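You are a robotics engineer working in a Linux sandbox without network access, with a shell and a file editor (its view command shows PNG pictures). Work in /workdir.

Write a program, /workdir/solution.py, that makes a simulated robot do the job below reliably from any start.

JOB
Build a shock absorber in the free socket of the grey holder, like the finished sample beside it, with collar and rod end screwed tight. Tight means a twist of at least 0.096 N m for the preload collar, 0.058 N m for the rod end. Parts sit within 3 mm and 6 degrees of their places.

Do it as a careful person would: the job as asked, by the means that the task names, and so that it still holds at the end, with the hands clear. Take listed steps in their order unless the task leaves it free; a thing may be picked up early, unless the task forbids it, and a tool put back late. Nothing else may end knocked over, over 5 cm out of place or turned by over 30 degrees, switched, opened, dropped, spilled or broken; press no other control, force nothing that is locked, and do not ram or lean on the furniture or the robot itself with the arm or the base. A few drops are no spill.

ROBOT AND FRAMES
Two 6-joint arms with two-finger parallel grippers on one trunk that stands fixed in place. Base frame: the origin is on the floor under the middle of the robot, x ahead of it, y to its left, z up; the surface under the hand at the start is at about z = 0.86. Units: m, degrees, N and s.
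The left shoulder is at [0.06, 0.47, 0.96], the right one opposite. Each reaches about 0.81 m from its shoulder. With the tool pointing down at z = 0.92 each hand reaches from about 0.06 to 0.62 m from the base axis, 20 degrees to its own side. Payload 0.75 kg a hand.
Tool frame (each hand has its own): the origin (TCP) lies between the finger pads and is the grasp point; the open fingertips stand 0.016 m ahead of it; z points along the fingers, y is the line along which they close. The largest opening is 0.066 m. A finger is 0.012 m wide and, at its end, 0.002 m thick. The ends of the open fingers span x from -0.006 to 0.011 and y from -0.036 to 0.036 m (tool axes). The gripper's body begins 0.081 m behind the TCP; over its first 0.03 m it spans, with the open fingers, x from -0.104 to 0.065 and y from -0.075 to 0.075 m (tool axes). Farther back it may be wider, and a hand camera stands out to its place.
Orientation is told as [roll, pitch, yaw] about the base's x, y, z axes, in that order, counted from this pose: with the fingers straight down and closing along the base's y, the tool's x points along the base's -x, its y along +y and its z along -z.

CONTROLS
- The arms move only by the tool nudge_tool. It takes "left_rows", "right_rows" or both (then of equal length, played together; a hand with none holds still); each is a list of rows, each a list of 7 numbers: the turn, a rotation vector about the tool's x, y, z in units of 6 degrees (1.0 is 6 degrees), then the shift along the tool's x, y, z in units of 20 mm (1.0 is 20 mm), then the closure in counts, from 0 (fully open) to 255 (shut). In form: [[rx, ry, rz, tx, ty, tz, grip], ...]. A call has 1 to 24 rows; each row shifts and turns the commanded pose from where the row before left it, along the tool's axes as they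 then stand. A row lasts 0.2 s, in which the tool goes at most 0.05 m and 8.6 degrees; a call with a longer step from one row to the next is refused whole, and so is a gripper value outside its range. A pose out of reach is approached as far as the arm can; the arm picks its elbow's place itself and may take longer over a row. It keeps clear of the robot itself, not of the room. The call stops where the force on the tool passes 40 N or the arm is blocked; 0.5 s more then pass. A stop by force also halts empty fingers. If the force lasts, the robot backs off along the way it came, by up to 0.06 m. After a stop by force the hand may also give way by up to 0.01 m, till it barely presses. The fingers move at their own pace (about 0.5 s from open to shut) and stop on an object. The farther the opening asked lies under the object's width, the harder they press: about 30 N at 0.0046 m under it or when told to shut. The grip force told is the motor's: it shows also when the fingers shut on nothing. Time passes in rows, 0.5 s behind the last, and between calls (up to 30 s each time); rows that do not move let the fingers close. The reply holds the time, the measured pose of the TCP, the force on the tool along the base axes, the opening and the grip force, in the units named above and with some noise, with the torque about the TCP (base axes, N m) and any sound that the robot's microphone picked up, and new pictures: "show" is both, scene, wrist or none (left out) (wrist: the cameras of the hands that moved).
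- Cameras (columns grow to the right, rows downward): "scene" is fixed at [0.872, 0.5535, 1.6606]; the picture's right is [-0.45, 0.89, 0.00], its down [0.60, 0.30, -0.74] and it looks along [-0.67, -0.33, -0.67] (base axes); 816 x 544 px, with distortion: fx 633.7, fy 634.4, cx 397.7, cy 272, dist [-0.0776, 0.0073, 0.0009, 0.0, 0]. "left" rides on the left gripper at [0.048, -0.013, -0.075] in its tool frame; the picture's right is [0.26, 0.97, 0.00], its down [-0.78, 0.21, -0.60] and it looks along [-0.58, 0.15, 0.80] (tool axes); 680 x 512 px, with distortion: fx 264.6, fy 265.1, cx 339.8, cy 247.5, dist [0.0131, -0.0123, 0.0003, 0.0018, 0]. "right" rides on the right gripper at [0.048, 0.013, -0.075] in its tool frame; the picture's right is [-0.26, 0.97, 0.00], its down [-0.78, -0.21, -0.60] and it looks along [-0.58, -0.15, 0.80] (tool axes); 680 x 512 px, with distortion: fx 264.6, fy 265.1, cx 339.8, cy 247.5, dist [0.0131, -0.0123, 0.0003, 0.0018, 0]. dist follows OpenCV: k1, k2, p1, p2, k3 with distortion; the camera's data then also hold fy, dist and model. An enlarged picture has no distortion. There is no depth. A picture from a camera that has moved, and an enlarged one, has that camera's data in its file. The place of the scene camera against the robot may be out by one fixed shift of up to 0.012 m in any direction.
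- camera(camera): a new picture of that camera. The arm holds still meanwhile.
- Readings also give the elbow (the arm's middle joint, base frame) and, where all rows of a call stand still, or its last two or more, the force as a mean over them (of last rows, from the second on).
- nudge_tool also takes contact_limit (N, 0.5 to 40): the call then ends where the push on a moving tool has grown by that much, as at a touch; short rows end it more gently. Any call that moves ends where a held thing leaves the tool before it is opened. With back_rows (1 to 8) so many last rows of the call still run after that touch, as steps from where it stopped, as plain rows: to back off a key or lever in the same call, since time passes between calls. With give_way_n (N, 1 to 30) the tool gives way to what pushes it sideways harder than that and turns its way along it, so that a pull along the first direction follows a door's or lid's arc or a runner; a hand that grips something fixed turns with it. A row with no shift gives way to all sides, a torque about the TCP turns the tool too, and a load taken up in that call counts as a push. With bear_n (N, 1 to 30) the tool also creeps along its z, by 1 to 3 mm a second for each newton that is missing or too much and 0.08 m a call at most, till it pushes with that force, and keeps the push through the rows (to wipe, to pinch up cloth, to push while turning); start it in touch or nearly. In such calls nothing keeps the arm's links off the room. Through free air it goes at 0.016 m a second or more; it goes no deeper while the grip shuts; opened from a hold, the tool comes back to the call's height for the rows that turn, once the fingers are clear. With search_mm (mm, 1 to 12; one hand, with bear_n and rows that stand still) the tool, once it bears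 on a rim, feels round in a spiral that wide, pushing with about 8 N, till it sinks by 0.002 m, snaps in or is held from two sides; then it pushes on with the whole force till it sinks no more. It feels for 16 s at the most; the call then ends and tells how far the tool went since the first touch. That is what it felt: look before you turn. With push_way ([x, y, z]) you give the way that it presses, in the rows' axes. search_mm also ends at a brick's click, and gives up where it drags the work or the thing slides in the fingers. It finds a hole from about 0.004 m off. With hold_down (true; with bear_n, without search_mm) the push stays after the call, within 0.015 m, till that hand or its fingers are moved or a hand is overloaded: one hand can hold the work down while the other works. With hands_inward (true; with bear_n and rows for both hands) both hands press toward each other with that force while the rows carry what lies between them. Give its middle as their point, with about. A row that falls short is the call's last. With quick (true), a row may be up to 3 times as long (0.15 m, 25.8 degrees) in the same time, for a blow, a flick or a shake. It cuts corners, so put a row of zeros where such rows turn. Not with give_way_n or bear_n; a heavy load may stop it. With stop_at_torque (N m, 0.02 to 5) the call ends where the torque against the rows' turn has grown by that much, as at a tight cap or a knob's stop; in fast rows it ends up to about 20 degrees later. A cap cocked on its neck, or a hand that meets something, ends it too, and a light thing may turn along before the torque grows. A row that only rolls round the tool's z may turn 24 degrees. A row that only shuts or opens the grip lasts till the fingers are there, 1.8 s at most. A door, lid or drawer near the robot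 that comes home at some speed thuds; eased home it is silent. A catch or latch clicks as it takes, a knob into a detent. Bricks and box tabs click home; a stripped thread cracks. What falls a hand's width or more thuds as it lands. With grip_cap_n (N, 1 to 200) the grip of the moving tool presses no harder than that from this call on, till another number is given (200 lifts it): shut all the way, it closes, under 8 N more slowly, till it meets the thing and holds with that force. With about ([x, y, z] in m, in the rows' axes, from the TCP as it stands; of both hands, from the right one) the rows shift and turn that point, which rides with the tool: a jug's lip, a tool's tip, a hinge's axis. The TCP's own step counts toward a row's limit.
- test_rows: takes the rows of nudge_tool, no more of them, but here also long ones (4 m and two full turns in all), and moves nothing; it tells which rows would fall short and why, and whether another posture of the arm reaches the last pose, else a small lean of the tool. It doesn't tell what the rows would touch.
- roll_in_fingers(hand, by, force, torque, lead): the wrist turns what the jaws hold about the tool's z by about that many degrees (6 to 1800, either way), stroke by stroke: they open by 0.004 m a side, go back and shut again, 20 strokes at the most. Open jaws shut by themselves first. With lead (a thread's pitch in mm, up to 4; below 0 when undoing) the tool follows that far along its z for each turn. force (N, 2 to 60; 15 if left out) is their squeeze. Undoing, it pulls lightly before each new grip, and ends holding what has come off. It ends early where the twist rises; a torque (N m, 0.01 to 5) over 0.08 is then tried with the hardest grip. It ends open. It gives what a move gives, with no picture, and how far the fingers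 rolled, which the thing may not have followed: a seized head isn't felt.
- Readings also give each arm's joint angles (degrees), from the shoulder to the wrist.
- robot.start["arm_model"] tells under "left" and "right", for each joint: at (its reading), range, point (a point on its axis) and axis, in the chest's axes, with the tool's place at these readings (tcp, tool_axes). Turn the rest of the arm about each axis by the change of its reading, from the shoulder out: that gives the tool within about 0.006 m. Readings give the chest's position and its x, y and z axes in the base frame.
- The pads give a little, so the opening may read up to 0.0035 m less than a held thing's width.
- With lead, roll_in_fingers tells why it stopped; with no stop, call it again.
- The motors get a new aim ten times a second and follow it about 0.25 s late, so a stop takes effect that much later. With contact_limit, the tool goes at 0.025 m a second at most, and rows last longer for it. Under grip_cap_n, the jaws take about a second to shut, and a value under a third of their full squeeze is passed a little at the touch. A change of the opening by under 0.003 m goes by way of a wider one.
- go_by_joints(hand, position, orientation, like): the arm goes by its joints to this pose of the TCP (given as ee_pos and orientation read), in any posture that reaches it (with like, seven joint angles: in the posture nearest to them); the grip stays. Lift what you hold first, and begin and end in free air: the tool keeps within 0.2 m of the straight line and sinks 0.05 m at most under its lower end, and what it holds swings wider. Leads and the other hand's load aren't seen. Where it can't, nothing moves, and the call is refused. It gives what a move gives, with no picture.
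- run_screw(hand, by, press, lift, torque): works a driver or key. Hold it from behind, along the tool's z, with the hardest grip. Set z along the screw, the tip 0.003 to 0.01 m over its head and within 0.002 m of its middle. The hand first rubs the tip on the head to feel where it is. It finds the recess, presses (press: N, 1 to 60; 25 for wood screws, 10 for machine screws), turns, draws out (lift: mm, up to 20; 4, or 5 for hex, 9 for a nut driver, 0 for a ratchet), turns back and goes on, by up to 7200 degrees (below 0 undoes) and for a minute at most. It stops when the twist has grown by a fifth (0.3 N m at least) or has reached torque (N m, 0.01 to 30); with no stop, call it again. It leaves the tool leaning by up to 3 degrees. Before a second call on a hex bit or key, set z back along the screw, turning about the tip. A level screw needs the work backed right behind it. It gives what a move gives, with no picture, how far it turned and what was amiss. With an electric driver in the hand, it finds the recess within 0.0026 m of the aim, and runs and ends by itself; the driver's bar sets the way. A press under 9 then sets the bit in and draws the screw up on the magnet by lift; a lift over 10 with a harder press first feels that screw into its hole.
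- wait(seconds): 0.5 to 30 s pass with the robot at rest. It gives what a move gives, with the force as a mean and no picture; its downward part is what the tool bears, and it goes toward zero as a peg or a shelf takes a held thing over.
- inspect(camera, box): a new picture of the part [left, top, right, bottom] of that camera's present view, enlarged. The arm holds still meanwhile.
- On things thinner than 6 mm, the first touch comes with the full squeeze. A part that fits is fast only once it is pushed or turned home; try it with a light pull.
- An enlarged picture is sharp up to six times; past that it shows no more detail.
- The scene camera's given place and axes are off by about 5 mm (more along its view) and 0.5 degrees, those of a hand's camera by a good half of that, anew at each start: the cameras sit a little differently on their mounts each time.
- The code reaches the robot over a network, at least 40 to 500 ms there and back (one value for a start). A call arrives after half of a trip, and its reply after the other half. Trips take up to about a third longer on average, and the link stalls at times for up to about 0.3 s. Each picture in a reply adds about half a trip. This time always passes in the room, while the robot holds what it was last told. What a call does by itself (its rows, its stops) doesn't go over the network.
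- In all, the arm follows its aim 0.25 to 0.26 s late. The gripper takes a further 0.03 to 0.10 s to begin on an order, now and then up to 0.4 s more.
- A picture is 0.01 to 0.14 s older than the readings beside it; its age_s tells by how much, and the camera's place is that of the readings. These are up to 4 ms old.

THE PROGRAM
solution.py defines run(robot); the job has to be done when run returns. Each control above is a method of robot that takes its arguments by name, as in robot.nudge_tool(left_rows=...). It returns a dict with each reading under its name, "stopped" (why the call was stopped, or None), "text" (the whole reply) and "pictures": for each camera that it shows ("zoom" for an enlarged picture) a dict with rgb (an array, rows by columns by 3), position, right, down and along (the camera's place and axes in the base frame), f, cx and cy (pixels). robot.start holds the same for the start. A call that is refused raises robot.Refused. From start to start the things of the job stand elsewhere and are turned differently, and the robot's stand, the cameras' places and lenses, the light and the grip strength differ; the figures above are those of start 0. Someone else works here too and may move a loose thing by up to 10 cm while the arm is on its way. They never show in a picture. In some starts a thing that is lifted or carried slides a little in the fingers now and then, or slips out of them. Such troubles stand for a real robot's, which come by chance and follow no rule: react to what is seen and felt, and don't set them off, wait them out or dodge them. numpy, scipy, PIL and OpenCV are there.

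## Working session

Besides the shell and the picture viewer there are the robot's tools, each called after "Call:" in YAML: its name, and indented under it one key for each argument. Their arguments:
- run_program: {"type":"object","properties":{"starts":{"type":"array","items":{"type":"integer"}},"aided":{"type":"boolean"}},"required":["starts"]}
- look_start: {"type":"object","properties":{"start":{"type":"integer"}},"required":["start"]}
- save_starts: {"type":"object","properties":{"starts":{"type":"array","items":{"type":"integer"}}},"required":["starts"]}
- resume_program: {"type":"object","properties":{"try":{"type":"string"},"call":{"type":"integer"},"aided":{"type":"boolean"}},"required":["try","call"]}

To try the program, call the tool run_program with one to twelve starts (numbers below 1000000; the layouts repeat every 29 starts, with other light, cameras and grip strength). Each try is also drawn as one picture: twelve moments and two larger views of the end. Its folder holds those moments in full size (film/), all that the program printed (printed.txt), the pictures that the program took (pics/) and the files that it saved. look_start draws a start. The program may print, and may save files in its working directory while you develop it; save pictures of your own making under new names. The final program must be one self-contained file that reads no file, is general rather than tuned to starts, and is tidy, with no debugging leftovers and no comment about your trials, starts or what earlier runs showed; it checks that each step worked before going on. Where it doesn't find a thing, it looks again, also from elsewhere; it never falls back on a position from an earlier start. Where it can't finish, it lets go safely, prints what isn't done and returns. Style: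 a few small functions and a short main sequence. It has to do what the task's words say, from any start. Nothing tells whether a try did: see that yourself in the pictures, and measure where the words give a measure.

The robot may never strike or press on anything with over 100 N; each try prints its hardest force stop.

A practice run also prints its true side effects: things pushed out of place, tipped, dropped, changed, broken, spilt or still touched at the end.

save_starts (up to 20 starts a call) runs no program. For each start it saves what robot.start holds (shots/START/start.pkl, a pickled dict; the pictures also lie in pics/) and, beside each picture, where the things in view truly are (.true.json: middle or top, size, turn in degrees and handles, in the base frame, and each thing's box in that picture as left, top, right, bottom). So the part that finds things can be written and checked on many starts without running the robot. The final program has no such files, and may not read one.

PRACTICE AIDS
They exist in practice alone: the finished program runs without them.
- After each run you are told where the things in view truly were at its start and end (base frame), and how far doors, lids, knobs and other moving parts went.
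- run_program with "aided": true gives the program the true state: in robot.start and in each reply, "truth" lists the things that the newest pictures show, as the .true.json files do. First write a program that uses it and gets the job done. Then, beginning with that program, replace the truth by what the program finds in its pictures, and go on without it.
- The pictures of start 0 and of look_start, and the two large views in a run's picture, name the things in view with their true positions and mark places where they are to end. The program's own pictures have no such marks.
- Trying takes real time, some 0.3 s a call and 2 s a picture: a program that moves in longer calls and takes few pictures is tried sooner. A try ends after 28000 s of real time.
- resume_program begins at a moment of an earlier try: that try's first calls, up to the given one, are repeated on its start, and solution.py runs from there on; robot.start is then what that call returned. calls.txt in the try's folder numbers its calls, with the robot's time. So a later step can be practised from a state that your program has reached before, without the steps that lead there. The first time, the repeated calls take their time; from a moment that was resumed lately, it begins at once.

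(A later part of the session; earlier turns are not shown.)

View /workdir/view/a.png

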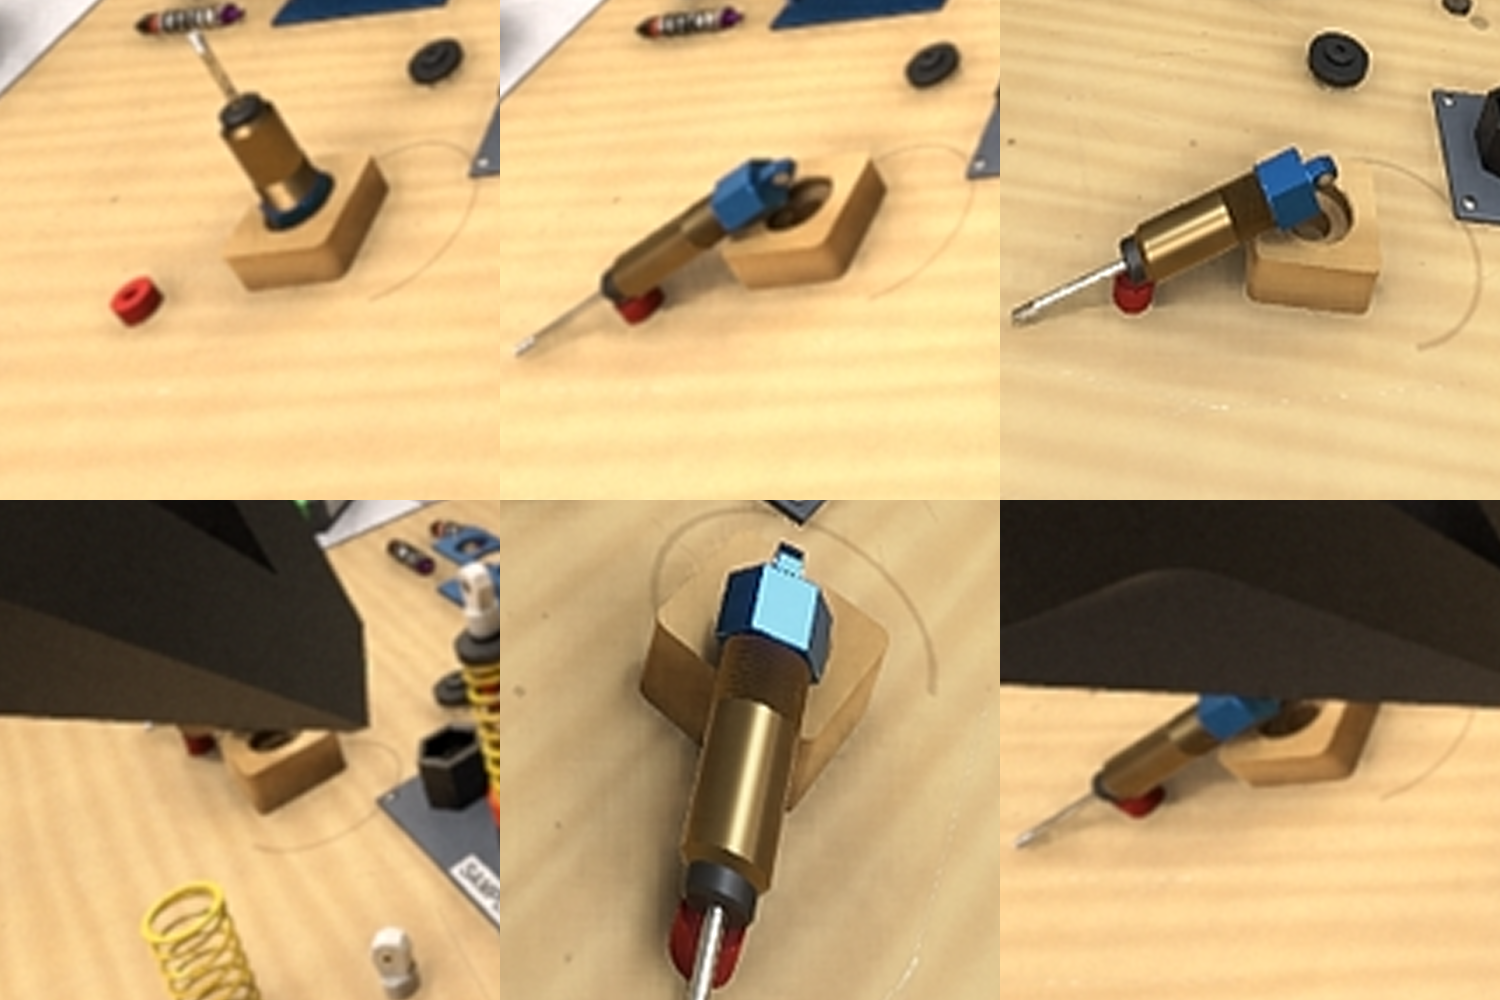

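Call:
run_program:
  starts: [143,149,162,169,153,154,155,156,158,159,160,161]

```text
start 143: the program ran to its end; ended at 924 s after 647 calls; force stops 0; side effects: none; picture: runs/029_start143/film.png
truly, at the start (base frame, m): shock body middle [0.425, 0.108, 0.925], turned -90.0 degrees; bump stop middle [0.502, 0.108, 0.866], turned -103.0 degrees; shock spring middle [0.369, -0.065, 0.892], turned 129.0 degrees; spring cup middle [0.442, -0.149, 0.867], turned -72.0 degrees; preload collar middle [0.365, 0.083, 0.865], turned -106.0 degrees; rod end middle [0.347, -0.002, 0.873], turned 162.0 degrees; body clip middle [0.358, 0.554, 0.964], turned -43.0 degrees; body clip middle [0.355, 0.55, 0.947], turned -43.0 degrees; left rear wheel middle [0.345, 0.601, 0.91], turned to -0.0 degrees (shut 0.0, open 360.0); finished shock absorber middle [0.475, -0.052, 0.936], turned -90.0 degrees; body clip middle [0.413, 0.507, 0.958], turned -43.0 degrees; body clip middle [0.408, 0.505, 0.946], turned -43.0 degrees; spur gear middle [0.461, 0.562, 0.925], turned to -0.0 degrees (shut 0.0, open 360.0); car lead middle [0.5, 0.702, 0.937]; car battery middle [0.483, 0.622, 0.902], turned -43.0 degrees; oil bottle cap middle [0.568, -0.068, 0.954], turned -65.0 degrees
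truly, at the end (base frame, m): shock body middle [0.475, 0.02, 0.927], turned -91.0 degrees; bump stop middle [0.475, 0.02, 0.952], turned -116.0 degrees; shock spring middle [0.475, 0.02, 0.935], turned 140.0 degrees; spring cup middle [0.475, 0.02, 0.971], turned -76.0 degrees; preload collar middle [0.475, 0.02, 0.898], turned -49.0 degrees; rod end middle [0.475, 0.02, 0.991], turned 62.0 degrees; body clip middle [0.358, 0.554, 0.964], turned -43.0 degrees; body clip middle [0.355, 0.55, 0.947], turned -43.0 degrees; body clip middle [0.413, 0.507, 0.958], turned -43.0 degrees; body clip middle [0.408, 0.505, 0.946], turned -43.0 degrees; left rear wheel middle [0.345, 0.601, 0.91], turned to -0.0 degrees (shut 0.0, open 360.0); right rear wheel middle [0.455, 0.499, 0.91], turned to -0.0 degrees (shut 0.0, open 360.0); motor spindle middle [0.47, 0.486, 0.91], turned to 0.1 degrees (shut 0.0, open 360.0); spur gear middle [0.461, 0.562, 0.925], turned to -0.0 degrees (shut 0.0, open 360.0); run-in motor switch middle [0.54, 0.418, 0.935], slid to 0.0 (shut 0.0, open 0.008); speed dial middle [0.56, 0.399, 0.938], turned to 0.0 degrees (shut 0.0, open 180.0)
truly, parts that move: left rear wheel turns from 0 (shut) to 360 (open) degrees: -0 at the start, -0 to -0 on the way, -0 at the end; spur gear turns from 0 (shut) to 360 (open) degrees: -0 at the start, -0 to -0 on the way, -0 at the end; right rear wheel turns from 0 (shut) to 360 (open) degrees: -0 at the start, -0 to -0 on the way, -0 at the end; motor spindle turns from 0 (shut) to 360 (open) degrees: 0.1 at the start, 0.1 to 0.1 on the way, 0.1 at the end; run-in motor switch slides from 0 (shut) to 8 (open) mm: 0 at the start, 0 to 0 on the way, 0 at the end; speed dial turns from 0 (shut) to 180 (open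) degrees: 0 at the start, 0 to 0 on the way, 0 at the end
trouble: the preload collar is not where it was seen
The shock absorber is built, with collar and rod end tight.

start 149: the program ran to its end; ended at 435 s after 289 calls; force stops 0; side effects: none; picture: runs/029_start149/film.png
truly, at the start (base frame, m): shock body middle [0.425, 0.108, 0.925], turned -90.0 degrees; bump stop middle [0.362, 0.131, 0.866], turned 22.0 degrees; shock spring middle [0.391, -0.009, 0.892], turned -102.0 degrees; spring cup middle [0.424, -0.233, 0.867], turned -93.0 degrees; preload collar middle [0.433, -0.126, 0.865], turned 115.0 degrees; rod end middle [0.466, -0.248, 0.873], turned -176.0 degrees; finished shock absorber middle [0.475, -0.052, 0.936], turned -90.0 degrees; oil bottle cap middle [0.585, -0.132, 0.954], turned -112.0 degrees; oil bottle cap middle [0.568, -0.068, 0.954], turned -65.0 degrees; shock stand middle [0.58, 0.16, 0.877], turned -90.0 degrees; felt dauber middle [0.552, -0.253, 0.895], turned -90.0 degrees; shock oil bottle middle [0.585, -0.132, 0.909], turned -112.0 degrees; shock oil bottle middle [0.568, -0.068, 0.909], turned -65.0 degrees; shock absorber middle [0.568, 0.263, 0.867], turned 0.0 degrees; pinion gear middle [0.563, 0.028, 0.865], turned -90.0 degrees; pinion gear middle [0.547, -0.011, 0.865], turned -40.0 degrees
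truly, at the end (base frame, m): shock body middle [0.475, 0.02, 0.927], turned -88.0 degrees; bump stop middle [0.362, 0.131, 0.866], turned 22.0 degrees; shock spring middle [0.391, -0.009, 0.892], turned -102.0 degrees; spring cup middle [0.424, -0.233, 0.867], turned -93.0 degrees; preload collar middle [0.305, -0.003, 0.865], turned 108.0 degrees; rod end middle [0.466, -0.248, 0.873], turned -176.0 degrees; finished shock absorber middle [0.475, -0.052, 0.936], turned -90.0 degrees; pinion gear middle [0.547, -0.011, 0.865], turned -40.0 degrees; pinion gear middle [0.563, 0.028, 0.865], turned -90.0 degrees; shock oil bottle middle [0.568, -0.068, 0.909], turned -65.0 degrees; oil bottle cap middle [0.568, -0.068, 0.954], turned -65.0 degrees; pinion gear middle [0.586, -0.022, 0.865], turned 10.0 degrees; shock stand middle [0.58, 0.16, 0.877], turned -90.0 degrees; shock oil bottle middle [0.585, -0.132, 0.909], turned -112.0 degrees; oil bottle cap middle [0.585, -0.132, 0.954], turned -112.0 degrees; spare battery middle [0.645, 0.1, 0.872], turned -97.0 degrees
truly, parts that move: left rear wheel turns from 0 (shut) to 360 (open) degrees: -0 at the start, -0 to -0 on the way, -0 at the end; right rear wheel turns from 0 (shut) to 360 (open) degrees: -0 at the start, -0 to -0 on the way, -0 at the end; spur gear turns from 0 (shut) to 360 (open) degrees: -0 at the start, -0 to -0 on the way, -0 at the end; run-in motor switch slides from 0 (shut) to 8 (open) mm: 0 at the start, 0 to 0 on the way, 0 at the end; speed dial turns from 0 (shut) to 180 (open) degrees: 0 at the start, 0 to 0 on the way, 0 at the end
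trouble: the preload collar is not in the hand
trouble: the preload collar is not in the hand
trouble: the preload collar is not in the hand
trouble: stopped in row 3 (left hand): the held thing left the tool; the commanded pose is now the 
trouble: the preload collar is not in the hand
trouble: the preload collar is not in the hand
trouble: the preload collar is not in the hand
trouble: the preload collar is not in the hand
trouble: stopped in row 3 (left hand): the held thing left the tool; the commanded pose is now the 
trouble: stopped in row 4 (left hand): the held thing left the tool; the commanded pose is now the 
Not done: preload collar, bump stop, shock spring, spring cup, rod end; stopped in row 4 (left hand): the held thing left the tool; the commanded pose is now the measured one.
trouble: the preload collar is not in the hand
The left hand could not be parked: the preload collar is not in the hand.

start 162: the program ran to its end; ended at 1315 s after 725 calls; force stops 0; side effects: none; picture: runs/029_start162/film.png
truly, at the start (base frame, m): shock body middle [0.475, 0.008, 0.925], turned -90.0 degrees; bump stop middle [0.526, -0.225, 0.866], turned 16.0 degrees; shock spring middle [0.405, -0.058, 0.892], turned 107.0 degrees; spring cup middle [0.416, -0.309, 0.867], turned -143.0 degrees; preload collar middle [0.376, -0.174, 0.865], turned 20.0 degrees; rod end middle [0.478, -0.231, 0.873], turned 7.0 degrees; finished shock absorber middle [0.525, -0.152, 0.936], turned -90.0 degrees; oil bottle cap middle [0.618, -0.168, 0.954], turned -65.0 degrees; oil bottle cap middle [0.635, -0.232, 0.954], turned -112.0 degrees; shock oil bottle middle [0.618, -0.168, 0.909], turned -65.0 degrees; felt dauber middle [0.602, -0.353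, 0.895], turned -90.0 degrees; shock oil bottle middle [0.635, -0.232, 0.909], turned -112.0 degrees; pinion gear middle [0.597, -0.111, 0.865], turned -40.0 degrees; tin of tyre dressing middle [0.62, -0.4, 0.864], turned -90.0 degrees; pinion gear middle [0.613, -0.072, 0.865], turned -90.0 degrees; block of solder cups middle [0.668, -0.292, 0.872], turned -76.0 degrees
truly, at the end (base frame, m): shock body middle [0.525, -0.08, 0.927], turned -92.0 degrees; bump stop middle [0.525, -0.08, 0.952], turned -6.0 degrees; shock spring middle [0.524, -0.08, 0.935], turned 33.0 degrees; spring cup middle [0.525, -0.08, 0.971], turned -148.0 degrees; preload collar middle [0.525, -0.08, 0.898], turned -63.0 degrees; rod end middle [0.525, -0.08, 0.991], turned -127.0 degrees; body clip middle [0.462, 0.407, 0.958], turned -43.0 degrees; left rear wheel middle [0.395, 0.501, 0.91], turned to -0.0 degrees (shut 0.0, open 360.0); body clip middle [0.458, 0.405, 0.946], turned -43.0 degrees; spur gear middle [0.511, 0.462, 0.925], turned to -0.0 degrees (shut 0.0, open 360.0); right rear wheel middle [0.505, 0.4, 0.91], turned to -0.0 degrees (shut 0.0, open 360.0); car battery middle [0.533, 0.522, 0.902], turned -43.0 degrees; car lead middle [0.55, 0.602, 0.937]; run-in motor switch middle [0.59, 0.318, 0.935], slid to 0.0 (shut 0.0, open 0.008); battery lead middle [0.594, 0.454, 0.918]; car lead middle [0.56, 0.603, 0.936]
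truly, parts that move: left rear wheel turns from 0 (shut) to 360 (open) degrees: -0 at the start, -0 to -0 on the way, -0 at the end; spur gear turns from 0 (shut) to 360 (open) degrees: -0 at the start, -0 to -0 on the way, -0 at the end; right rear wheel turns from 0 (shut) to 360 (open) degrees: -0 at the start, -0 to -0 on the way, -0 at the end; run-in motor switch slides from 0 (shut) to 8 (open) mm: 0 at the start, 0 to 0 on the way, 0 at the end; motor spindle turns from 0 (shut) to 360 (open) degrees: 0.1 at the start, 0.1 to 0.1 on the way, 0.1 at the end
The shock absorber is built, with collar and rod end tight.

start 169: the program ran to its end; ended at 1267 s after 772 calls; force stops 1, the hardest at 40 N; side effects: none; picture: runs/029_start169/film.png
truly, at the start (base frame, m): shock body middle [0.475, 0.108, 0.925], turned -90.0 degrees; bump stop middle [0.437, 0.251, 0.866], turned -149.0 degrees; shock spring middle [0.365, -0.077, 0.892], turned 27.0 degrees; spring cup middle [0.468, -0.101, 0.867], turned -67.0 degrees; preload collar middle [0.372, -0.178, 0.865], turned -142.0 degrees; rod end middle [0.442, -0.188, 0.873], turned 7.0 degrees; finished shock absorber middle [0.525, -0.052, 0.936], turned -90.0 degrees; oil bottle cap middle [0.618, -0.068, 0.954], turned -65.0 degrees; oil bottle cap middle [0.635, -0.132, 0.954], turned -112.0 degrees; felt dauber middle [0.602, -0.253, 0.895], turned -90.0 degrees; shock oil bottle middle [0.618, -0.068, 0.909], turned -65.0 degrees; shock oil bottle middle [0.635, -0.132, 0.909], turned -112.0 degrees; pinion gear middle [0.597, -0.011, 0.865], turned -40.0 degrees; pinion gear middle [0.613, 0.028, 0.865], turned -90.0 degrees; shock stand middle [0.63, 0.16, 0.877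], turned -90.0 degrees; tin of tyre dressing middle [0.62, -0.3, 0.864], turned -90.0 degrees
truly, at the end (base frame, m): shock body middle [0.525, 0.02, 0.927], turned -90.0 degrees; bump stop middle [0.525, 0.02, 0.952], turned -129.0 degrees; shock spring middle [0.525, 0.019, 0.936], turned 29.0 degrees; spring cup middle [0.525, 0.02, 0.971], turned -87.0 degrees; preload collar middle [0.525, 0.02, 0.899], turned 138.0 degrees; rod end middle [0.525, 0.02, 0.991], turned -85.0 degrees; left rear wheel middle [0.395, 0.601, 0.91], turned to -0.0 degrees (shut 0.0, open 360.0); right rear wheel middle [0.505, 0.5, 0.91], turned to -0.0 degrees (shut 0.0, open 360.0); motor spindle middle [0.52, 0.486, 0.91], turned to 0.1 degrees (shut 0.0, open 360.0); run-in motor switch middle [0.59, 0.418, 0.935], slid to 0.0 (shut 0.0, open 0.008); run-in motor middle [0.577, 0.436, 0.897], turned -43.0 degrees; speed dial middle [0.61, 0.399, 0.938], turned to 0.0 degrees (shut 0.0, open 180.0); car battery middle [0.533, 0.622, 0.902], turned -43.0 degrees; battery lead middle [0.594, 0.554, 0.918]; battery lead middle [0.603, 0.566, 0.916]
truly, parts that move: left rear wheel turns from 0 (shut) to 360 (open) degrees: -0 at the start, -0 to -0 on the way, -0 at the end; right rear wheel turns from 0 (shut) to 360 (open) degrees: -0 at the start, -0 to -0 on the way, -0 at the end; motor spindle turns from 0 (shut) to 360 (open) degrees: 0.1 at the start, 0.1 to 0.1 on the way, 0.1 at the end; run-in motor switch slides from 0 (shut) to 8 (open) mm: 0 at the start, 0 to 0 on the way, 0 at the end; speed dial turns from 0 (shut) to 180 (open) degrees: 0 at the start, 0 to 0 on the way, 0 at the end
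trouble: stopped in row 1 (left hand): the force on the tool passed its limit at 40 N (the readings
The shock absorber is built, with collar and rod end tight.

start 153: the program ran to its end; ended at 902 s after 640 calls; force stops 0; side effects: none; picture: runs/029_start153/film.png
truly, at the start (base frame, m): shock body middle [0.375, 0.108, 0.925], turned -90.0 degrees; bump stop middle [0.328, -0.062, 0.866], turned 51.0 degrees; shock spring middle [0.365, 0.178, 0.892], turned 76.0 degrees; spring cup middle [0.451, 0.13, 0.867], turned 34.0 degrees; preload collar middle [0.261, -0.003, 0.865], turned 89.0 degrees; rod end middle [0.364, -0.156, 0.873], turned -132.0 degrees; finished shock absorber middle [0.425, -0.052, 0.936], turned -90.0 degrees; oil bottle cap middle [0.518, -0.068, 0.954], turned -65.0 degrees; oil bottle cap middle [0.535, -0.132, 0.954], turned -112.0 degrees; shock oil bottle middle [0.518, -0.068, 0.909], turned -65.0 degrees; shock stand middle [0.53, 0.16, 0.877], turned -90.0 degrees; shock absorber middle [0.518, 0.263, 0.867], turned 0.0 degrees; pinion gear middle [0.497, -0.011, 0.865], turned -40.0 degrees; shock oil bottle middle [0.535, -0.132, 0.909], turned -112.0 degrees; pinion gear middle [0.513, 0.028, 0.865], turned -90.0 degrees; shock absorber middle [0.557, 0.263, 0.867], turned 12.0 degrees
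truly, at the end (base frame, m): shock body middle [0.425, 0.02, 0.927], turned -93.0 degrees; bump stop middle [0.425, 0.02, 0.952], turned 75.0 degrees; shock spring middle [0.426, 0.02, 0.935], turned 67.0 degrees; spring cup middle [0.425, 0.02, 0.971], turned -17.0 degrees; preload collar middle [0.425, 0.02, 0.898], turned 91.0 degrees; rod end middle [0.425, 0.02, 0.991], turned 50.0 degrees; body clip middle [0.308, 0.554, 0.964], turned -43.0 degrees; body clip middle [0.363, 0.507, 0.958], turned -43.0 degrees; body clip middle [0.358, 0.505, 0.946], turned -43.0 degrees; body clip middle [0.305, 0.55, 0.947], turned -43.0 degrees; right rear wheel middle [0.405, 0.499, 0.91], turned to -0.0 degrees (shut 0.0, open 360.0); left rear wheel middle [0.295, 0.601, 0.91], turned to -0.0 degrees (shut 0.0, open 360.0); spur gear middle [0.411, 0.562, 0.925], turned to -0.0 degrees (shut 0.0, open 360.0); run-in motor middle [0.477, 0.436, 0.897], turned -43.0 degrees; battery lead middle [0.494, 0.554, 0.918]; car battery middle [0.433, 0.622, 0.902], turned -43.0 degrees
truly, parts that move: right rear wheel turns from 0 (shut) to 360 (open) degrees: -0 at the start, -0 to -0 on the way, -0 at the end; left rear wheel turns from 0 (shut) to 360 (open) degrees: -0 at the start, -0 to -0 on the way, -0 at the end; spur gear turns from 0 (shut) to 360 (open) degrees: -0 at the start, -0 to -0 on the way, -0 at the end; run-in motor switch slides from 0 (shut) to 8 (open) mm: 0 at the start, 0 to 0 on the way, 0 at the end; speed dial turns from 0 (shut) to 180 (open) degrees: 0 at the start, 0 to 0 on the way, 0 at the end
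The shock absorber is built, with collar and rod end tight.

start 154: the program ran to its end; ended at 957 s after 639 calls; force stops 0; side effects: none; picture: runs/029_start154/film.png
truly, at the start (base frame, m): shock body middle [0.375, 0.058, 0.925], turned -90.0 degrees; bump stop middle [0.349, -0.055, 0.866], turned -53.0 degrees; shock spring middle [0.453, 0.073, 0.892], turned 53.0 degrees; spring cup middle [0.404, 0.146, 0.867], turned 174.0 degrees; preload collar middle [0.308, -0.008, 0.865], turned -47.0 degrees; rod end middle [0.399, -0.165, 0.873], turned 160.0 degrees; finished shock absorber middle [0.425, -0.102, 0.936], turned -90.0 degrees; oil bottle cap middle [0.518, -0.118, 0.954], turned -65.0 degrees; oil bottle cap middle [0.535, -0.182, 0.954], turned -112.0 degrees; shock oil bottle middle [0.518, -0.118, 0.909], turned -65.0 degrees; pinion gear middle [0.497, -0.061, 0.865], turned -40.0 degrees; shock stand middle [0.53, 0.11, 0.877], turned -90.0 degrees; shock oil bottle middle [0.535, -0.182, 0.909], turned -112.0 degrees; pinion gear middle [0.513, -0.022, 0.865], turned -90.0 degrees; shock absorber middle [0.518, 0.213, 0.867], turned 0.0 degrees; pinion gear middle [0.536, -0.072, 0.865], turned 10.0 degrees
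truly, at the end (base frame, m): shock body middle [0.425, -0.03, 0.927], turned -92.0 degrees; bump stop middle [0.425, -0.03, 0.952], turned -63.0 degrees; shock spring middle [0.425, -0.03, 0.935], turned 39.0 degrees; spring cup middle [0.425, -0.03, 0.971], turned 169.0 degrees; preload collar middle [0.425, -0.03, 0.898], turned -51.0 degrees; rod end middle [0.425, -0.03, 0.991], turned -82.0 degrees; body clip middle [0.308, 0.504, 0.964], turned -43.0 degrees; body clip middle [0.305, 0.5, 0.947], turned -43.0 degrees; body clip middle [0.363, 0.457, 0.958], turned -43.0 degrees; body clip middle [0.358, 0.455, 0.946], turned -43.0 degrees; left rear wheel middle [0.295, 0.551, 0.91], turned to -0.0 degrees (shut 0.0, open 360.0); right rear wheel middle [0.405, 0.449, 0.91], turned to -0.0 degrees (shut 0.0, open 360.0); run-in motor middle [0.477, 0.386, 0.897], turned -43.0 degrees; car battery middle [0.433, 0.572, 0.902], turned -43.0 degrees; battery lead middle [0.494, 0.504, 0.918]; battery connector middle [0.546, 0.503, 0.924], turned -74.0 degrees
truly, parts that move: left rear wheel turns from 0 (shut) to 360 (open) degrees: -0 at the start, -0 to -0 on the way, -0 at the end; right rear wheel turns from 0 (shut) to 360 (open) degrees: -0 at the start, -0 to -0 on the way, -0 at the end; speed dial turns from 0 (shut) to 180 (open) degrees: 0 at the start, 0 to 0 on the way, 0 at the end; motor spindle turns from 0 (shut) to 360 (open) degrees: 0.1 at the start, 0.1 to 0.1 on the way, 0.1 at the end; run-in motor switch slides from 0 (shut) to 8 (open) mm: 0 at the start, 0 to 0 on the way, 0 at the end
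The shock absorber is built, with collar and rod end tight.

start 155: the program ran to its end; ended at 1311 s after 761 calls; force stops 0; side effects: none; picture: runs/029_start155/film.png
truly, at the start (base frame, m): shock body middle [0.425, 0.008, 0.925], turned -90.0 degrees; bump stop middle [0.398, -0.043, 0.866], turned 148.0 degrees; shock spring middle [0.484, -0.325, 0.892], turned -117.0 degrees; spring cup middle [0.366, 0.104, 0.867], turned 155.0 degrees; preload collar middle [0.382, -0.106, 0.865], turned 26.0 degrees; rod end middle [0.474, -0.252, 0.873], turned 45.0 degrees; finished shock absorber middle [0.475, -0.152, 0.936], turned -90.0 degrees; oil bottle cap middle [0.585, -0.232, 0.954], turned -112.0 degrees; oil bottle cap middle [0.568, -0.168, 0.954], turned -65.0 degrees; shock stand middle [0.58, 0.06, 0.877], turned -90.0 degrees; shock absorber middle [0.568, 0.163, 0.867], turned 0.0 degrees; pinion gear middle [0.563, -0.072, 0.865], turned -90.0 degrees; pinion gear middle [0.547, -0.111, 0.865], turned -40.0 degrees; felt dauber middle [0.552, -0.353, 0.895], turned -90.0 degrees; shock oil bottle middle [0.585, -0.232, 0.909], turned -112.0 degrees; shock oil bottle middle [0.568, -0.168, 0.909], turned -65.0 degrees
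truly, at the end (base frame, m): shock body middle [0.475, -0.08, 0.927], turned -92.0 degrees; bump stop middle [0.475, -0.08, 0.952], turned 109.0 degrees; shock spring middle [0.476, -0.08, 0.935], turned -150.0 degrees; spring cup middle [0.475, -0.08, 0.971], turned 96.0 degrees; preload collar middle [0.475, -0.08, 0.898], turned -36.0 degrees; rod end middle [0.475, -0.08, 0.991], turned -63.0 degrees; body clip middle [0.358, 0.454, 0.964], turned -43.0 degrees; body clip middle [0.355, 0.45, 0.947], turned -43.0 degrees; left rear wheel middle [0.345, 0.501, 0.91], turned to -0.0 degrees (shut 0.0, open 360.0); car battery middle [0.483, 0.522, 0.902], turned -43.0 degrees; battery lead middle [0.544, 0.454, 0.918]; battery lead middle [0.553, 0.465, 0.916]; run-in motor middle [0.527, 0.336, 0.897], turned -43.0 degrees; model car middle [0.5, 0.563, 0.95], turned -43.0 degrees; felt dauber middle [0.552, -0.353, 0.895], turned -90.0 degrees; finished shock absorber middle [0.475, -0.152, 0.936], turned -90.0 degrees
truly, parts that move: left rear wheel turns from 0 (shut) to 360 (open) degrees: -0 at the start, -0 to -0 on the way, -0 at the end; right rear wheel turns from 0 (shut) to 360 (open) degrees: -0 at the start, -0 to -0 on the way, -0 at the end; run-in motor switch slides from 0 (shut) to 8 (open) mm: 0 at the start, 0 to 0 on the way, 0 at the end; speed dial turns from 0 (shut) to 180 (open) degrees: 0 at the start, 0 to 0 on the way, 0 at the end; spur gear turns from 0 (shut) to 360 (open) degrees: -0 at the start, -0 to -0 on the way, -0 at the end; motor spindle turns from 0 (shut) to 360 (open) degrees: 0.1 at the start, 0.1 to 0.1 on the way, 0.1 at the end
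trouble: the preload collar is not where it was seen
The shock absorber is built, with collar and rod end tight.

start 156: the program ran to its end; ended at 1082 s after 677 calls; force stops 0; side effects: none; picture: runs/029_start156/film.png
truly, at the start (base frame, m): shock body middle [0.425, 0.058, 0.925], turned -90.0 degrees; bump stop middle [0.388, 0.005, 0.866], turned 59.0 degrees; shock spring middle [0.405, -0.062, 0.892], turned -91.0 degrees; spring cup middle [0.488, 0.092, 0.867], turned -112.0 degrees; preload collar middle [0.304, -0.134, 0.865], turned -9.0 degrees; rod end middle [0.364, -0.031, 0.873], turned 175.0 degrees; finished shock absorber middle [0.475, -0.102, 0.936], turned -90.0 degrees; oil bottle cap middle [0.568, -0.118, 0.954], turned -65.0 degrees; oil bottle cap middle [0.585, -0.182, 0.954], turned -112.0 degrees; shock oil bottle middle [0.568, -0.118, 0.909], turned -65.0 degrees; shock oil bottle middle [0.585, -0.182, 0.909], turned -112.0 degrees; felt dauber middle [0.552, -0.303, 0.895], turned -90.0 degrees; pinion gear middle [0.547, -0.061, 0.865], turned -40.0 degrees; pinion gear middle [0.563, -0.022, 0.865], turned -90.0 degrees; shock stand middle [0.58, 0.11, 0.877], turned -90.0 degrees; pinion gear middle [0.586, -0.072, 0.865], turned 10.0 degrees
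truly, at the end (base frame, m): shock body middle [0.475, -0.03, 0.927], turned -92.0 degrees; bump stop middle [0.475, -0.03, 0.952], turned 44.0 degrees; shock spring middle [0.474, -0.03, 0.935], turned -83.0 degrees; spring cup middle [0.475, -0.03, 0.971], turned -130.0 degrees; preload collar middle [0.475, -0.03, 0.898], turned 9.0 degrees; rod end middle [0.475, -0.03, 0.991], turned 0.0 degrees; body clip middle [0.358, 0.504, 0.964], turned -43.0 degrees; body clip middle [0.355, 0.5, 0.947], turned -43.0 degrees; left rear wheel middle [0.345, 0.551, 0.91], turned to -0.0 degrees (shut 0.0, open 360.0); right rear wheel middle [0.455, 0.449, 0.91], turned to -0.0 degrees (shut 0.0, open 360.0); run-in motor switch middle [0.54, 0.368, 0.935], slid to 0.0 (shut 0.0, open 0.008); car battery middle [0.483, 0.572, 0.902], turned -43.0 degrees; run-in motor middle [0.527, 0.386, 0.897], turned -43.0 degrees; speed dial middle [0.56, 0.349, 0.938], turned to 0.0 degrees (shut 0.0, open 180.0); battery lead middle [0.544, 0.504, 0.918]; battery lead middle [0.553, 0.515, 0.916]
truly, parts that move: left rear wheel turns from 0 (shut) to 360 (open) degrees: -0 at the start, -0 to -0 on the way, -0 at the end; right rear wheel turns from 0 (shut) to 360 (open) degrees: -0 at the start, -0 to -0 on the way, -0 at the end; run-in motor switch slides from 0 (shut) to 8 (open) mm: 0 at the start, 0 to 0 on the way, 0 at the end; speed dial turns from 0 (shut) to 180 (open) degrees: 0 at the start, 0 to 0 on the way, 0 at the end; motor spindle turns from 0 (shut) to 360 (open) degrees: 0.1 at the start, 0.1 to 0.1 on the way, 0.1 at the end
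trouble: the spring cup is not where it was seen
The shock absorber is built, with collar and rod end tight.

start 158: the program ran to its end; ended at 976 s after 659 calls; force stops 0; side effects: none; picture: runs/029_start158/film.png
truly, at the start (base frame, m): shock body middle [0.425, 0.008, 0.925], turned -90.0 degrees; bump stop middle [0.389, -0.046, 0.866], turned -94.0 degrees; shock spring middle [0.352, 0.016, 0.892], turned 119.0 degrees; spring cup middle [0.339, -0.123, 0.867], turned 48.0 degrees; preload collar middle [0.311, -0.18, 0.865], turned -154.0 degrees; rod end middle [0.441, -0.219, 0.873], turned 26.0 degrees; finished shock absorber middle [0.475, -0.152, 0.936], turned -90.0 degrees; oil bottle cap middle [0.568, -0.168, 0.954], turned -65.0 degrees; oil bottle cap middle [0.585, -0.232, 0.954], turned -112.0 degrees; shock oil bottle middle [0.568, -0.168, 0.909], turned -65.0 degrees; pinion gear middle [0.547, -0.111, 0.865], turned -40.0 degrees; shock oil bottle middle [0.585, -0.232, 0.909], turned -112.0 degrees; pinion gear middle [0.563, -0.072, 0.865], turned -90.0 degrees; pinion gear middle [0.586, -0.122, 0.865], turned 10.0 degrees; felt dauber middle [0.552, -0.353, 0.895], turned -90.0 degrees; shock stand middle [0.58, 0.06, 0.877], turned -90.0 degrees
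truly, at the end (base frame, m): shock body middle [0.475, -0.08, 0.927], turned -92.0 degrees; bump stop middle [0.475, -0.08, 0.952], turned -143.0 degrees; shock spring middle [0.474, -0.08, 0.935], turned 47.0 degrees; spring cup middle [0.475, -0.08, 0.971], turned 1.0 degrees; preload collar middle [0.475, -0.08, 0.898], turned 152.0 degrees; rod end middle [0.475, -0.08, 0.991], turned -120.0 degrees; body clip middle [0.358, 0.454, 0.964], turned -43.0 degrees; body clip middle [0.355, 0.45, 0.947], turned -43.0 degrees; left rear wheel middle [0.345, 0.501, 0.91], turned to -0.0 degrees (shut 0.0, open 360.0); spur gear middle [0.461, 0.462, 0.925], turned to -0.0 degrees (shut 0.0, open 360.0); right rear wheel middle [0.455, 0.399, 0.91], turned to -0.0 degrees (shut 0.0, open 360.0); car battery middle [0.483, 0.522, 0.902], turned -43.0 degrees; run-in motor switch middle [0.54, 0.318, 0.935], slid to 0.0 (shut 0.0, open 0.008); car lead middle [0.5, 0.602, 0.937]; battery lead middle [0.544, 0.454, 0.918]; car lead middle [0.51, 0.603, 0.936]
truly, parts that move: left rear wheel turns from 0 (shut) to 360 (open) degrees: -0 at the start, -0 to -0 on the way, -0 at the end; spur gear turns from 0 (shut) to 360 (open) degrees: -0 at the start, -0 to -0 on the way, -0 at the end; right rear wheel turns from 0 (shut) to 360 (open) degrees: -0 at the start, -0 to -0 on the way, -0 at the end; run-in motor switch slides from 0 (shut) to 8 (open) mm: 0 at the start, 0 to 0 on the way, 0 at the end; speed dial turns from 0 (shut) to 180 (open) degrees: 0 at the start, 0 to 0 on the way, 0 at the end; motor spindle turns from 0 (shut) to 360 (open) degrees: 0.1 at the start, 0.1 to 0.1 on the way, 0.1 at the end
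The shock absorber is built, with collar and rod end tight.

start 159: the program ran to its end; ended at 901 s after 661 calls; force stops 0; side effects: none; picture: runs/029_start159/film.png
truly, at the start (base frame, m): shock body middle [0.375, 0.058, 0.925], turned -90.0 degrees; bump stop middle [0.312, -0.152, 0.866], turned 77.0 degrees; shock spring middle [0.297, 0.078, 0.892], turned -75.0 degrees; spring cup middle [0.468, 0.143, 0.867], turned -26.0 degrees; preload collar middle [0.267, -0.123, 0.865], turned 22.0 degrees; rod end middle [0.27, -0.205, 0.873], turned 18.0 degrees; finished shock absorber middle [0.425, -0.102, 0.936], turned -90.0 degrees; oil bottle cap middle [0.518, -0.118, 0.954], turned -65.0 degrees; shock absorber middle [0.518, 0.213, 0.867], turned 0.0 degrees; shock stand middle [0.53, 0.11, 0.877], turned -90.0 degrees; oil bottle cap middle [0.535, -0.182, 0.954], turned -112.0 degrees; shock oil bottle middle [0.518, -0.118, 0.909], turned -65.0 degrees; pinion gear middle [0.497, -0.061, 0.865], turned -40.0 degrees; shock absorber middle [0.557, 0.213, 0.867], turned 12.0 degrees; body clip middle [0.363, 0.457, 0.958], turned -43.0 degrees; body clip middle [0.358, 0.455, 0.946], turned -43.0 degrees
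truly, at the end (base frame, m): shock body middle [0.425, -0.03, 0.927], turned -92.0 degrees; bump stop middle [0.425, -0.03, 0.952], turned 89.0 degrees; shock spring middle [0.424, -0.03, 0.935], turned -70.0 degrees; spring cup middle [0.425, -0.03, 0.971], turned -81.0 degrees; preload collar middle [0.425, -0.03, 0.898], turned 31.0 degrees; rod end middle [0.425, -0.03, 0.991], turned -127.0 degrees; body clip middle [0.305, 0.5, 0.947], turned -43.0 degrees; body clip middle [0.363, 0.457, 0.958], turned -43.0 degrees; body clip middle [0.358, 0.455, 0.946], turned -43.0 degrees; left rear wheel middle [0.295, 0.551, 0.91], turned to -0.0 degrees (shut 0.0, open 360.0); right rear wheel middle [0.405, 0.449, 0.91], turned to -0.0 degrees (shut 0.0, open 360.0); spur gear middle [0.411, 0.512, 0.925], turned to -0.0 degrees (shut 0.0, open 360.0); run-in motor middle [0.477, 0.386, 0.897], turned -43.0 degrees; car battery middle [0.433, 0.572, 0.902], turned -43.0 degrees; battery connector middle [0.546, 0.503, 0.924], turned -74.0 degrees; felt dauber middle [0.502, -0.303, 0.895], turned -90.0 degrees
truly, parts that move: left rear wheel turns from 0 (shut) to 360 (open) degrees: -0 at the start, -0 to -0 on the way, -0 at the end; right rear wheel turns from 0 (shut) to 360 (open) degrees: -0 at the start, -0 to -0 on the way, -0 at the end; spur gear turns from 0 (shut) to 360 (open) degrees: -0 at the start, -0 to -0 on the way, -0 at the end; speed dial turns from 0 (shut) to 180 (open) degrees: 0 at the start, 0 to 0 on the way, 0 at the end; motor spindle turns from 0 (shut) to 360 (open) degrees: 0.1 at the start, 0.1 to 0.1 on the way, 0.1 at the end; run-in motor switch slides from 0 (shut) to 8 (open) mm: 0 at the start, 0 to 0 on the way, 0 at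 the end
The shock absorber is built, with collar and rod end tight.

start 160: the program ran to its end; ended at 962 s after 647 calls; force stops 0; side effects: none; picture: runs/029_start160/film.png
truly, at the start (base frame, m): shock body middle [0.375, 0.008, 0.925], turned -90.0 degrees; bump stop middle [0.341, -0.122, 0.866], turned 59.0 degrees; shock spring middle [0.327, 0.099, 0.892], turned -37.0 degrees; spring cup middle [0.333, -0.169, 0.867], turned 79.0 degrees; preload collar middle [0.388, -0.225, 0.865], turned 97.0 degrees; rod end middle [0.412, -0.357, 0.873], turned 150.0 degrees; finished shock absorber middle [0.425, -0.152, 0.936], turned -90.0 degrees; oil bottle cap middle [0.518, -0.168, 0.954], turned -65.0 degrees; oil bottle cap middle [0.535, -0.232, 0.954], turned -112.0 degrees; shock oil bottle middle [0.518, -0.168, 0.909], turned -65.0 degrees; pinion gear middle [0.497, -0.111, 0.865], turned -40.0 degrees; shock oil bottle middle [0.535, -0.232, 0.909], turned -112.0 degrees; pinion gear middle [0.513, -0.072, 0.865], turned -90.0 degrees; shock stand middle [0.53, 0.06, 0.877], turned -90.0 degrees; pinion gear middle [0.536, -0.122, 0.865], turned 10.0 degrees; felt dauber middle [0.502, -0.353, 0.895], turned -90.0 degrees
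truly, at the end (base frame, m): shock body middle [0.425, -0.08, 0.927], turned -93.0 degrees; bump stop middle [0.425, -0.08, 0.952], turned 67.0 degrees; shock spring middle [0.426, -0.08, 0.935], turned -122.0 degrees; spring cup middle [0.425, -0.08, 0.971], turned 85.0 degrees; preload collar middle [0.425, -0.08, 0.898], turned 57.0 degrees; rod end middle [0.425, -0.08, 0.991], turned 7.0 degrees; body clip middle [0.308, 0.454, 0.964], turned -43.0 degrees; body clip middle [0.305, 0.45, 0.947], turned -43.0 degrees; body clip middle [0.363, 0.407, 0.958], turned -43.0 degrees; body clip middle [0.358, 0.405, 0.946], turned -43.0 degrees; left rear wheel middle [0.295, 0.501, 0.91], turned to -0.0 degrees (shut 0.0, open 360.0); spur gear middle [0.411, 0.462, 0.925], turned to -0.0 degrees (shut 0.0, open 360.0); right rear wheel middle [0.405, 0.399, 0.91], turned to -0.0 degrees (shut 0.0, open 360.0); motor spindle middle [0.42, 0.386, 0.91], turned to 0.1 degrees (shut 0.0, open 360.0); car battery middle [0.433, 0.522, 0.902], turned -43.0 degrees; run-in motor switch middle [0.49, 0.318, 0.935], slid to 0.0 (shut 0.0, open 0.008)
truly, parts that move: left rear wheel turns from 0 (shut) to 360 (open) degrees: -0 at the start, -0 to -0 on the way, -0 at the end; spur gear turns from 0 (shut) to 360 (open) degrees: -0 at the start, -0 to -0 on the way, -0 at the end; right rear wheel turns from 0 (shut) to 360 (open) degrees: -0 at the start, -0 to -0 on the way, -0 at the end; motor spindle turns from 0 (shut) to 360 (open) degrees: 0.1 at the start, 0.1 to 0.1 on the way, 0.1 at the end; run-in motor switch slides from 0 (shut) to 8 (open) mm: 0 at the start, 0 to 0 on the way, 0 at the end
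The shock absorber is built, with collar and rod end tight.

start 161: the program ran to its end; ended at 1010 s after 641 calls; force stops 0; side effects: none; picture: runs/029_start161/film.png
truly, at the start (base frame, m): shock body middle [0.375, -0.042, 0.925], turned -90.0 degrees; bump stop middle [0.263, -0.218, 0.866], turned -81.0 degrees; shock spring middle [0.34, -0.13, 0.892], turned -96.0 degrees; spring cup middle [0.291, -0.004, 0.867], turned -41.0 degrees; preload collar middle [0.304, -0.273, 0.865], turned 70.0 degrees; rod end middle [0.289, -0.373, 0.873], turned 145.0 degrees; oil bottle cap middle [0.535, -0.282, 0.954], turned -112.0 degrees; felt dauber middle [0.502, -0.403, 0.895], turned -90.0 degrees; finished shock absorber middle [0.425, -0.202, 0.936], turned -90.0 degrees; oil bottle cap middle [0.518, -0.218, 0.954], turned -65.0 degrees; shock stand middle [0.53, 0.01, 0.877], turned -90.0 degrees; tin of tyre dressing middle [0.52, -0.45, 0.864], turned -90.0 degrees; shock absorber middle [0.518, 0.113, 0.867], turned 0.0 degrees; shock oil bottle middle [0.535, -0.282, 0.909], turned -112.0 degrees; pinion gear middle [0.513, -0.122, 0.865], turned -90.0 degrees; shock oil bottle middle [0.518, -0.218, 0.909], turned -65.0 degrees
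truly, at the end (base frame, m): shock body middle [0.425, -0.13, 0.927], turned -93.0 degrees; bump stop middle [0.425, -0.13, 0.952], turned -110.0 degrees; shock spring middle [0.425, -0.13, 0.935], turned -167.0 degrees; spring cup middle [0.425, -0.13, 0.971], turned -106.0 degrees; preload collar middle [0.425, -0.13, 0.898], turned 27.0 degrees; rod end middle [0.425, -0.13, 0.991], turned -6.0 degrees; body clip middle [0.305, 0.4, 0.947], turned -43.0 degrees; body clip middle [0.362, 0.357, 0.958], turned -43.0 degrees; body clip middle [0.358, 0.355, 0.946], turned -43.0 degrees; left rear wheel middle [0.295, 0.451, 0.91], turned to -0.0 degrees (shut 0.0, open 360.0); spur gear middle [0.411, 0.412, 0.925], turned to -0.0 degrees (shut 0.0, open 360.0); right rear wheel middle [0.405, 0.349, 0.91], turned to -0.0 degrees (shut 0.0, open 360.0); motor spindle middle [0.42, 0.336, 0.91], turned to 0.1 degrees (shut 0.0, open 360.0); car battery middle [0.433, 0.472, 0.902], turned -43.0 degrees; car lead middle [0.45, 0.552, 0.937]; car lead middle [0.46, 0.553, 0.936]
truly, parts that move: left rear wheel turns from 0 (shut) to 360 (open) degrees: -0 at the start, -0 to -0 on the way, -0 at the end; spur gear turns from 0 (shut) to 360 (open) degrees: -0 at the start, -0 to -0 on the way, -0 at the end; right rear wheel turns from 0 (shut) to 360 (open) degrees: -0 at the start, -0 to -0 on the way, -0 at the end; motor spindle turns from 0 (shut) to 360 (open) degrees: 0.1 at the start, 0.1 to 0.1 on the way, 0.1 at the end; run-in motor switch slides from 0 (shut) to 8 (open) mm: 0 at the start, 0 to 0 on the way, 0 at the end; speed dial turns from 0 (shut) to 180 (open) degrees: 0 at the start, 0 to 0 on the way, 0 at the end
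The shock absorber is built, with collar and rod end tight.
```

```bash
cd /workdir; f=runs/029_start149/log.txt; n=$(grep -n "TROUBLE" $f | head -1 | cut -d: -f1); sed -n "$((n-8)),\$p" $f | grep -v "^route\|^learn\|survey\|likely\|sight\|>>" | cut -c1-150 | head -52
```

```text
sink False err [1.2 1.  2.5] r n=131 t=160 corner [-138.1   21.8    3.5] F [1.9, 0.7, 6.1] open 29.1 q [ 66  31  88 -29  28  44]
travel err [-1.1  0.8 -1. ] l n=136 t=173 corner [-149.7   35.6   37. ] F [-2.1, 3.5, 0.2] open 66.0 q [ 59  13 106  -1  32   1]
  fit049 find COLLAR 0.69 off [ 6.1  6.5  1.  -0.  -0.  -2.9] at [-133.9   26.5    1. ]
  fit050 find COLLAR 0.72 off [ 0.6 -0.3  0.1 -0.  -0.   0.4] at [-133.3   26.1    1.1]
sink True err [1.4 0.2 0.3] l n=142 t=178 corner [-131.7   25.9    4.4] F [1.7, -0.6, 2.7] open 48.1 q [ 58  19 106   0  25   0]
settle err [-0.5 -0.3 -0.1]
!! TROUBLE in check : the preload collar is not in the hand
travel err [ 0.2 -0.6 -3.2] r n=148 t=194 corner [-273.2 -191.5  288.8] F [-0.6, -4.8, -4.1] open 66.0 q [ 80 -11  87 -26  94  66]
plan_way --- preload collar left lean 30 take -60 put -60 margin 16 ()
travel err [-0.7  1.5 -1.7] l n=154 t=204 corner [-148.1   32.8   36.3] F [-1.9, 5.1, -0.3] open 65.5 q [ 59  14 105  -2  32   2]
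  fit053 find COLLAR 0.66 off [ 4.4  2.9  1.2 -0.   0.   0.2] at [-134.4   19.4    1.2]
  fit054 find COLLAR 0.73 off [ 0.4 -0.1 -0.2 -0.1 -0.   0.3] at [-134.    19.2    1. ]
sink True err [ 0.4 -0.4  0.1] l n=161 t=210 corner [-133.4   18.4    4.1] F [-0.1, -0.4, 2.3] open 47.8 q [ 58  20 104  -1  26   0]
settle err [ 0.4 -0.4  0.1]
!! TROUBLE in check : the preload collar is not in the hand
travel err [ 0.2 -1.4 -3.7] r n=166 t=225 corner [-273.5 -192.   288. ] F [-1.2, -5.2, -4.5] open 66.0 q [ 80 -12  87 -26  94  67]
plan_way --- preload collar left lean 30 take -60 put -60 margin 16 ()
travel err [-0.6  1.6 -2.1] l n=172 t=235 corner [-153.2   28.3   35.9] F [-2.8, 3.4, 0.3] open 66.0 q [ 60  14 105  -2  32   3]
  fit057 find COLLAR 0.63 off [ 4.5  2.8  0.8 -0.  -0.   2.6] at [-139.6   14.6    0.8]
  fit058 find COLLAR 0.75 off [ 0.4 -0.1  0.1 -0.1 -0.  -0.5] at [-139.2   14.5    0.9]
sink True err [ 0.5 -0.6  0.4] l n=178 t=240 corner [-138.5   13.5    4.3] F [0.7, -0.9, 2.6] open 48.6 q [ 59  20 104  -1  26   2]
settle err [ 0.5 -0.6  0.4]
!! TROUBLE in check : the preload collar is not in the hand
travel err [ 0.3 -0.4 -2.6] r n=183 t=257 corner [-273.5 -191.1  288.8] F [-1.1, -4.7, -3.7] open 66.0 q [ 80 -11  87 -26  94  67]
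plan_way --- preload collar left lean 30 take -60 put -60 margin 16 ()
travel err [-0.8  2.2 -2.1] l n=189 t=267 corner [-158.9   22.7   35.9] F [-2.5, 4.8, 0.5] open 66.0 q [ 61  14 104  -3  32   4]
  fit061 find COLLAR 0.67 off [ 4.8  3.5  1.  -0.  -0.   2.6] at [-144.6    9.     1. ]
  fit062 find COLLAR 0.72 off [ 0.2 -0.1 -0.1  0.  -0.  -0.8] at [-144.4    9.     0.9]
sink True err [ 0.5 -0.6 -0.2] l n=196 t=272 corner [-143.7    7.9    3.8] F [0.1, -1.4, 3.0] open 48.1 q [ 60  20 103  -2  26   3]
settle err [ 0.5 -0.6 -0.2]
!! TROUBLE in send : stopped in row 3 (left hand): the held thing left the tool; the commanded pose is now the measured one
travel err [ -1.4   4.1 -17.8] l n=199 t=279 corner [-145.7   12.9   15.6] F [0.2, -1.7, -2.8] open 0.0 q [ 60  19 102  -1  31   3]
!! TROUBLE in check : the preload collar is not in the hand
travel err [ 0.3 -1.1 -3.9] r n=202 t=287 corner [-273.6 -191.9  287.4] F [-0.5, -4.1, -3.6] open 66.0 q [ 80 -11  87 -26  94  67]
plan_way --- preload collar left lean 30 take -60 put -60 margin 16 ()
travel err [-1.5  2.2 -1.2] l n=208 t=297 corner [-161.7   19.4   36.8] F [-3.3, 5.3, 0.7] open 65.5 q [ 62  15 104  -4  33   6]
  fit065 find COLLAR 0.66 off [ 4.6  3.4  0.8 -0.   0.   2.6] at [-147.     5.7    0.8]
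  fit066 find COLLAR 0.71 off [ 0.4  0.   0.  -0.1 -0.1 -0.7] at [-146.6    5.7    0.8]
sink True err [ 0.7 -0.9  0.3] l n=215 t=304 corner [-145.7    4.4    4.1] F [0.2, -0.6, 2.2] open 47.6 q [ 61  20 103  -2  27   4]
settle err [ 0.7 -0.9  0.3]
!! TROUBLE in check : the preload collar is not in the hand
travel err [-0.5 -1.4 -3.4] r n=220 t=318 corner [-274.5 -192.1  287.5] F [-0.9, -4.5, -4.0] open 66.0 q [ 80 -11  87 -26  94  67]
plan_way --- preload collar left lean 30 take -65 put -60 margin 16 ()
travel err [-1.5  2.5 -2.6] l n=226 t=328 corner [-167.5   16.6   35.4] F [-3.7, 5.5, 0.3] open 66.0 q [ 62  15 104   1  32  -3]
  fit069 find COLLAR 0.69 off [ 4.6  4.   0.7 -0.1  0.   0.7] at [-154.3    2.6    0.7]
  fit070 find COLLAR 0.71 off [ 0.2 -0.2  0.1 -0.  -0.   0.4] at [-154.1    2.4    0.8]
sink True err [ 0.5 -0.  -0.3] l n=233 t=334 corner [-153.4    1.9    3.5] F [0.0, -1.5, 1.6] open 48.1 q [ 61  20 103   3  27  -5]
settle err [ 0.5 -0.  -0.3]
!! TROUBLE in check : the preload collar is not in the hand
travel err [-1.1 -1.2 -3.4] r n=238 t=352 corner [-275.  -192.   287.6] F [-1.1, -5.6, -3.6] open 66.0 q [ 80 -12  87 -26  94  67]
plan_way --- preload collar left lean 30 take -65 put -60 margin 16 ()
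travel err [-1.2  2.2 -2.6] l n=244 t=362 corner [-169.5   10.9   35.4] F [-2.4, 5.4, 0.1] open 66.0 q [ 62  15 103   1  33  -2]
```

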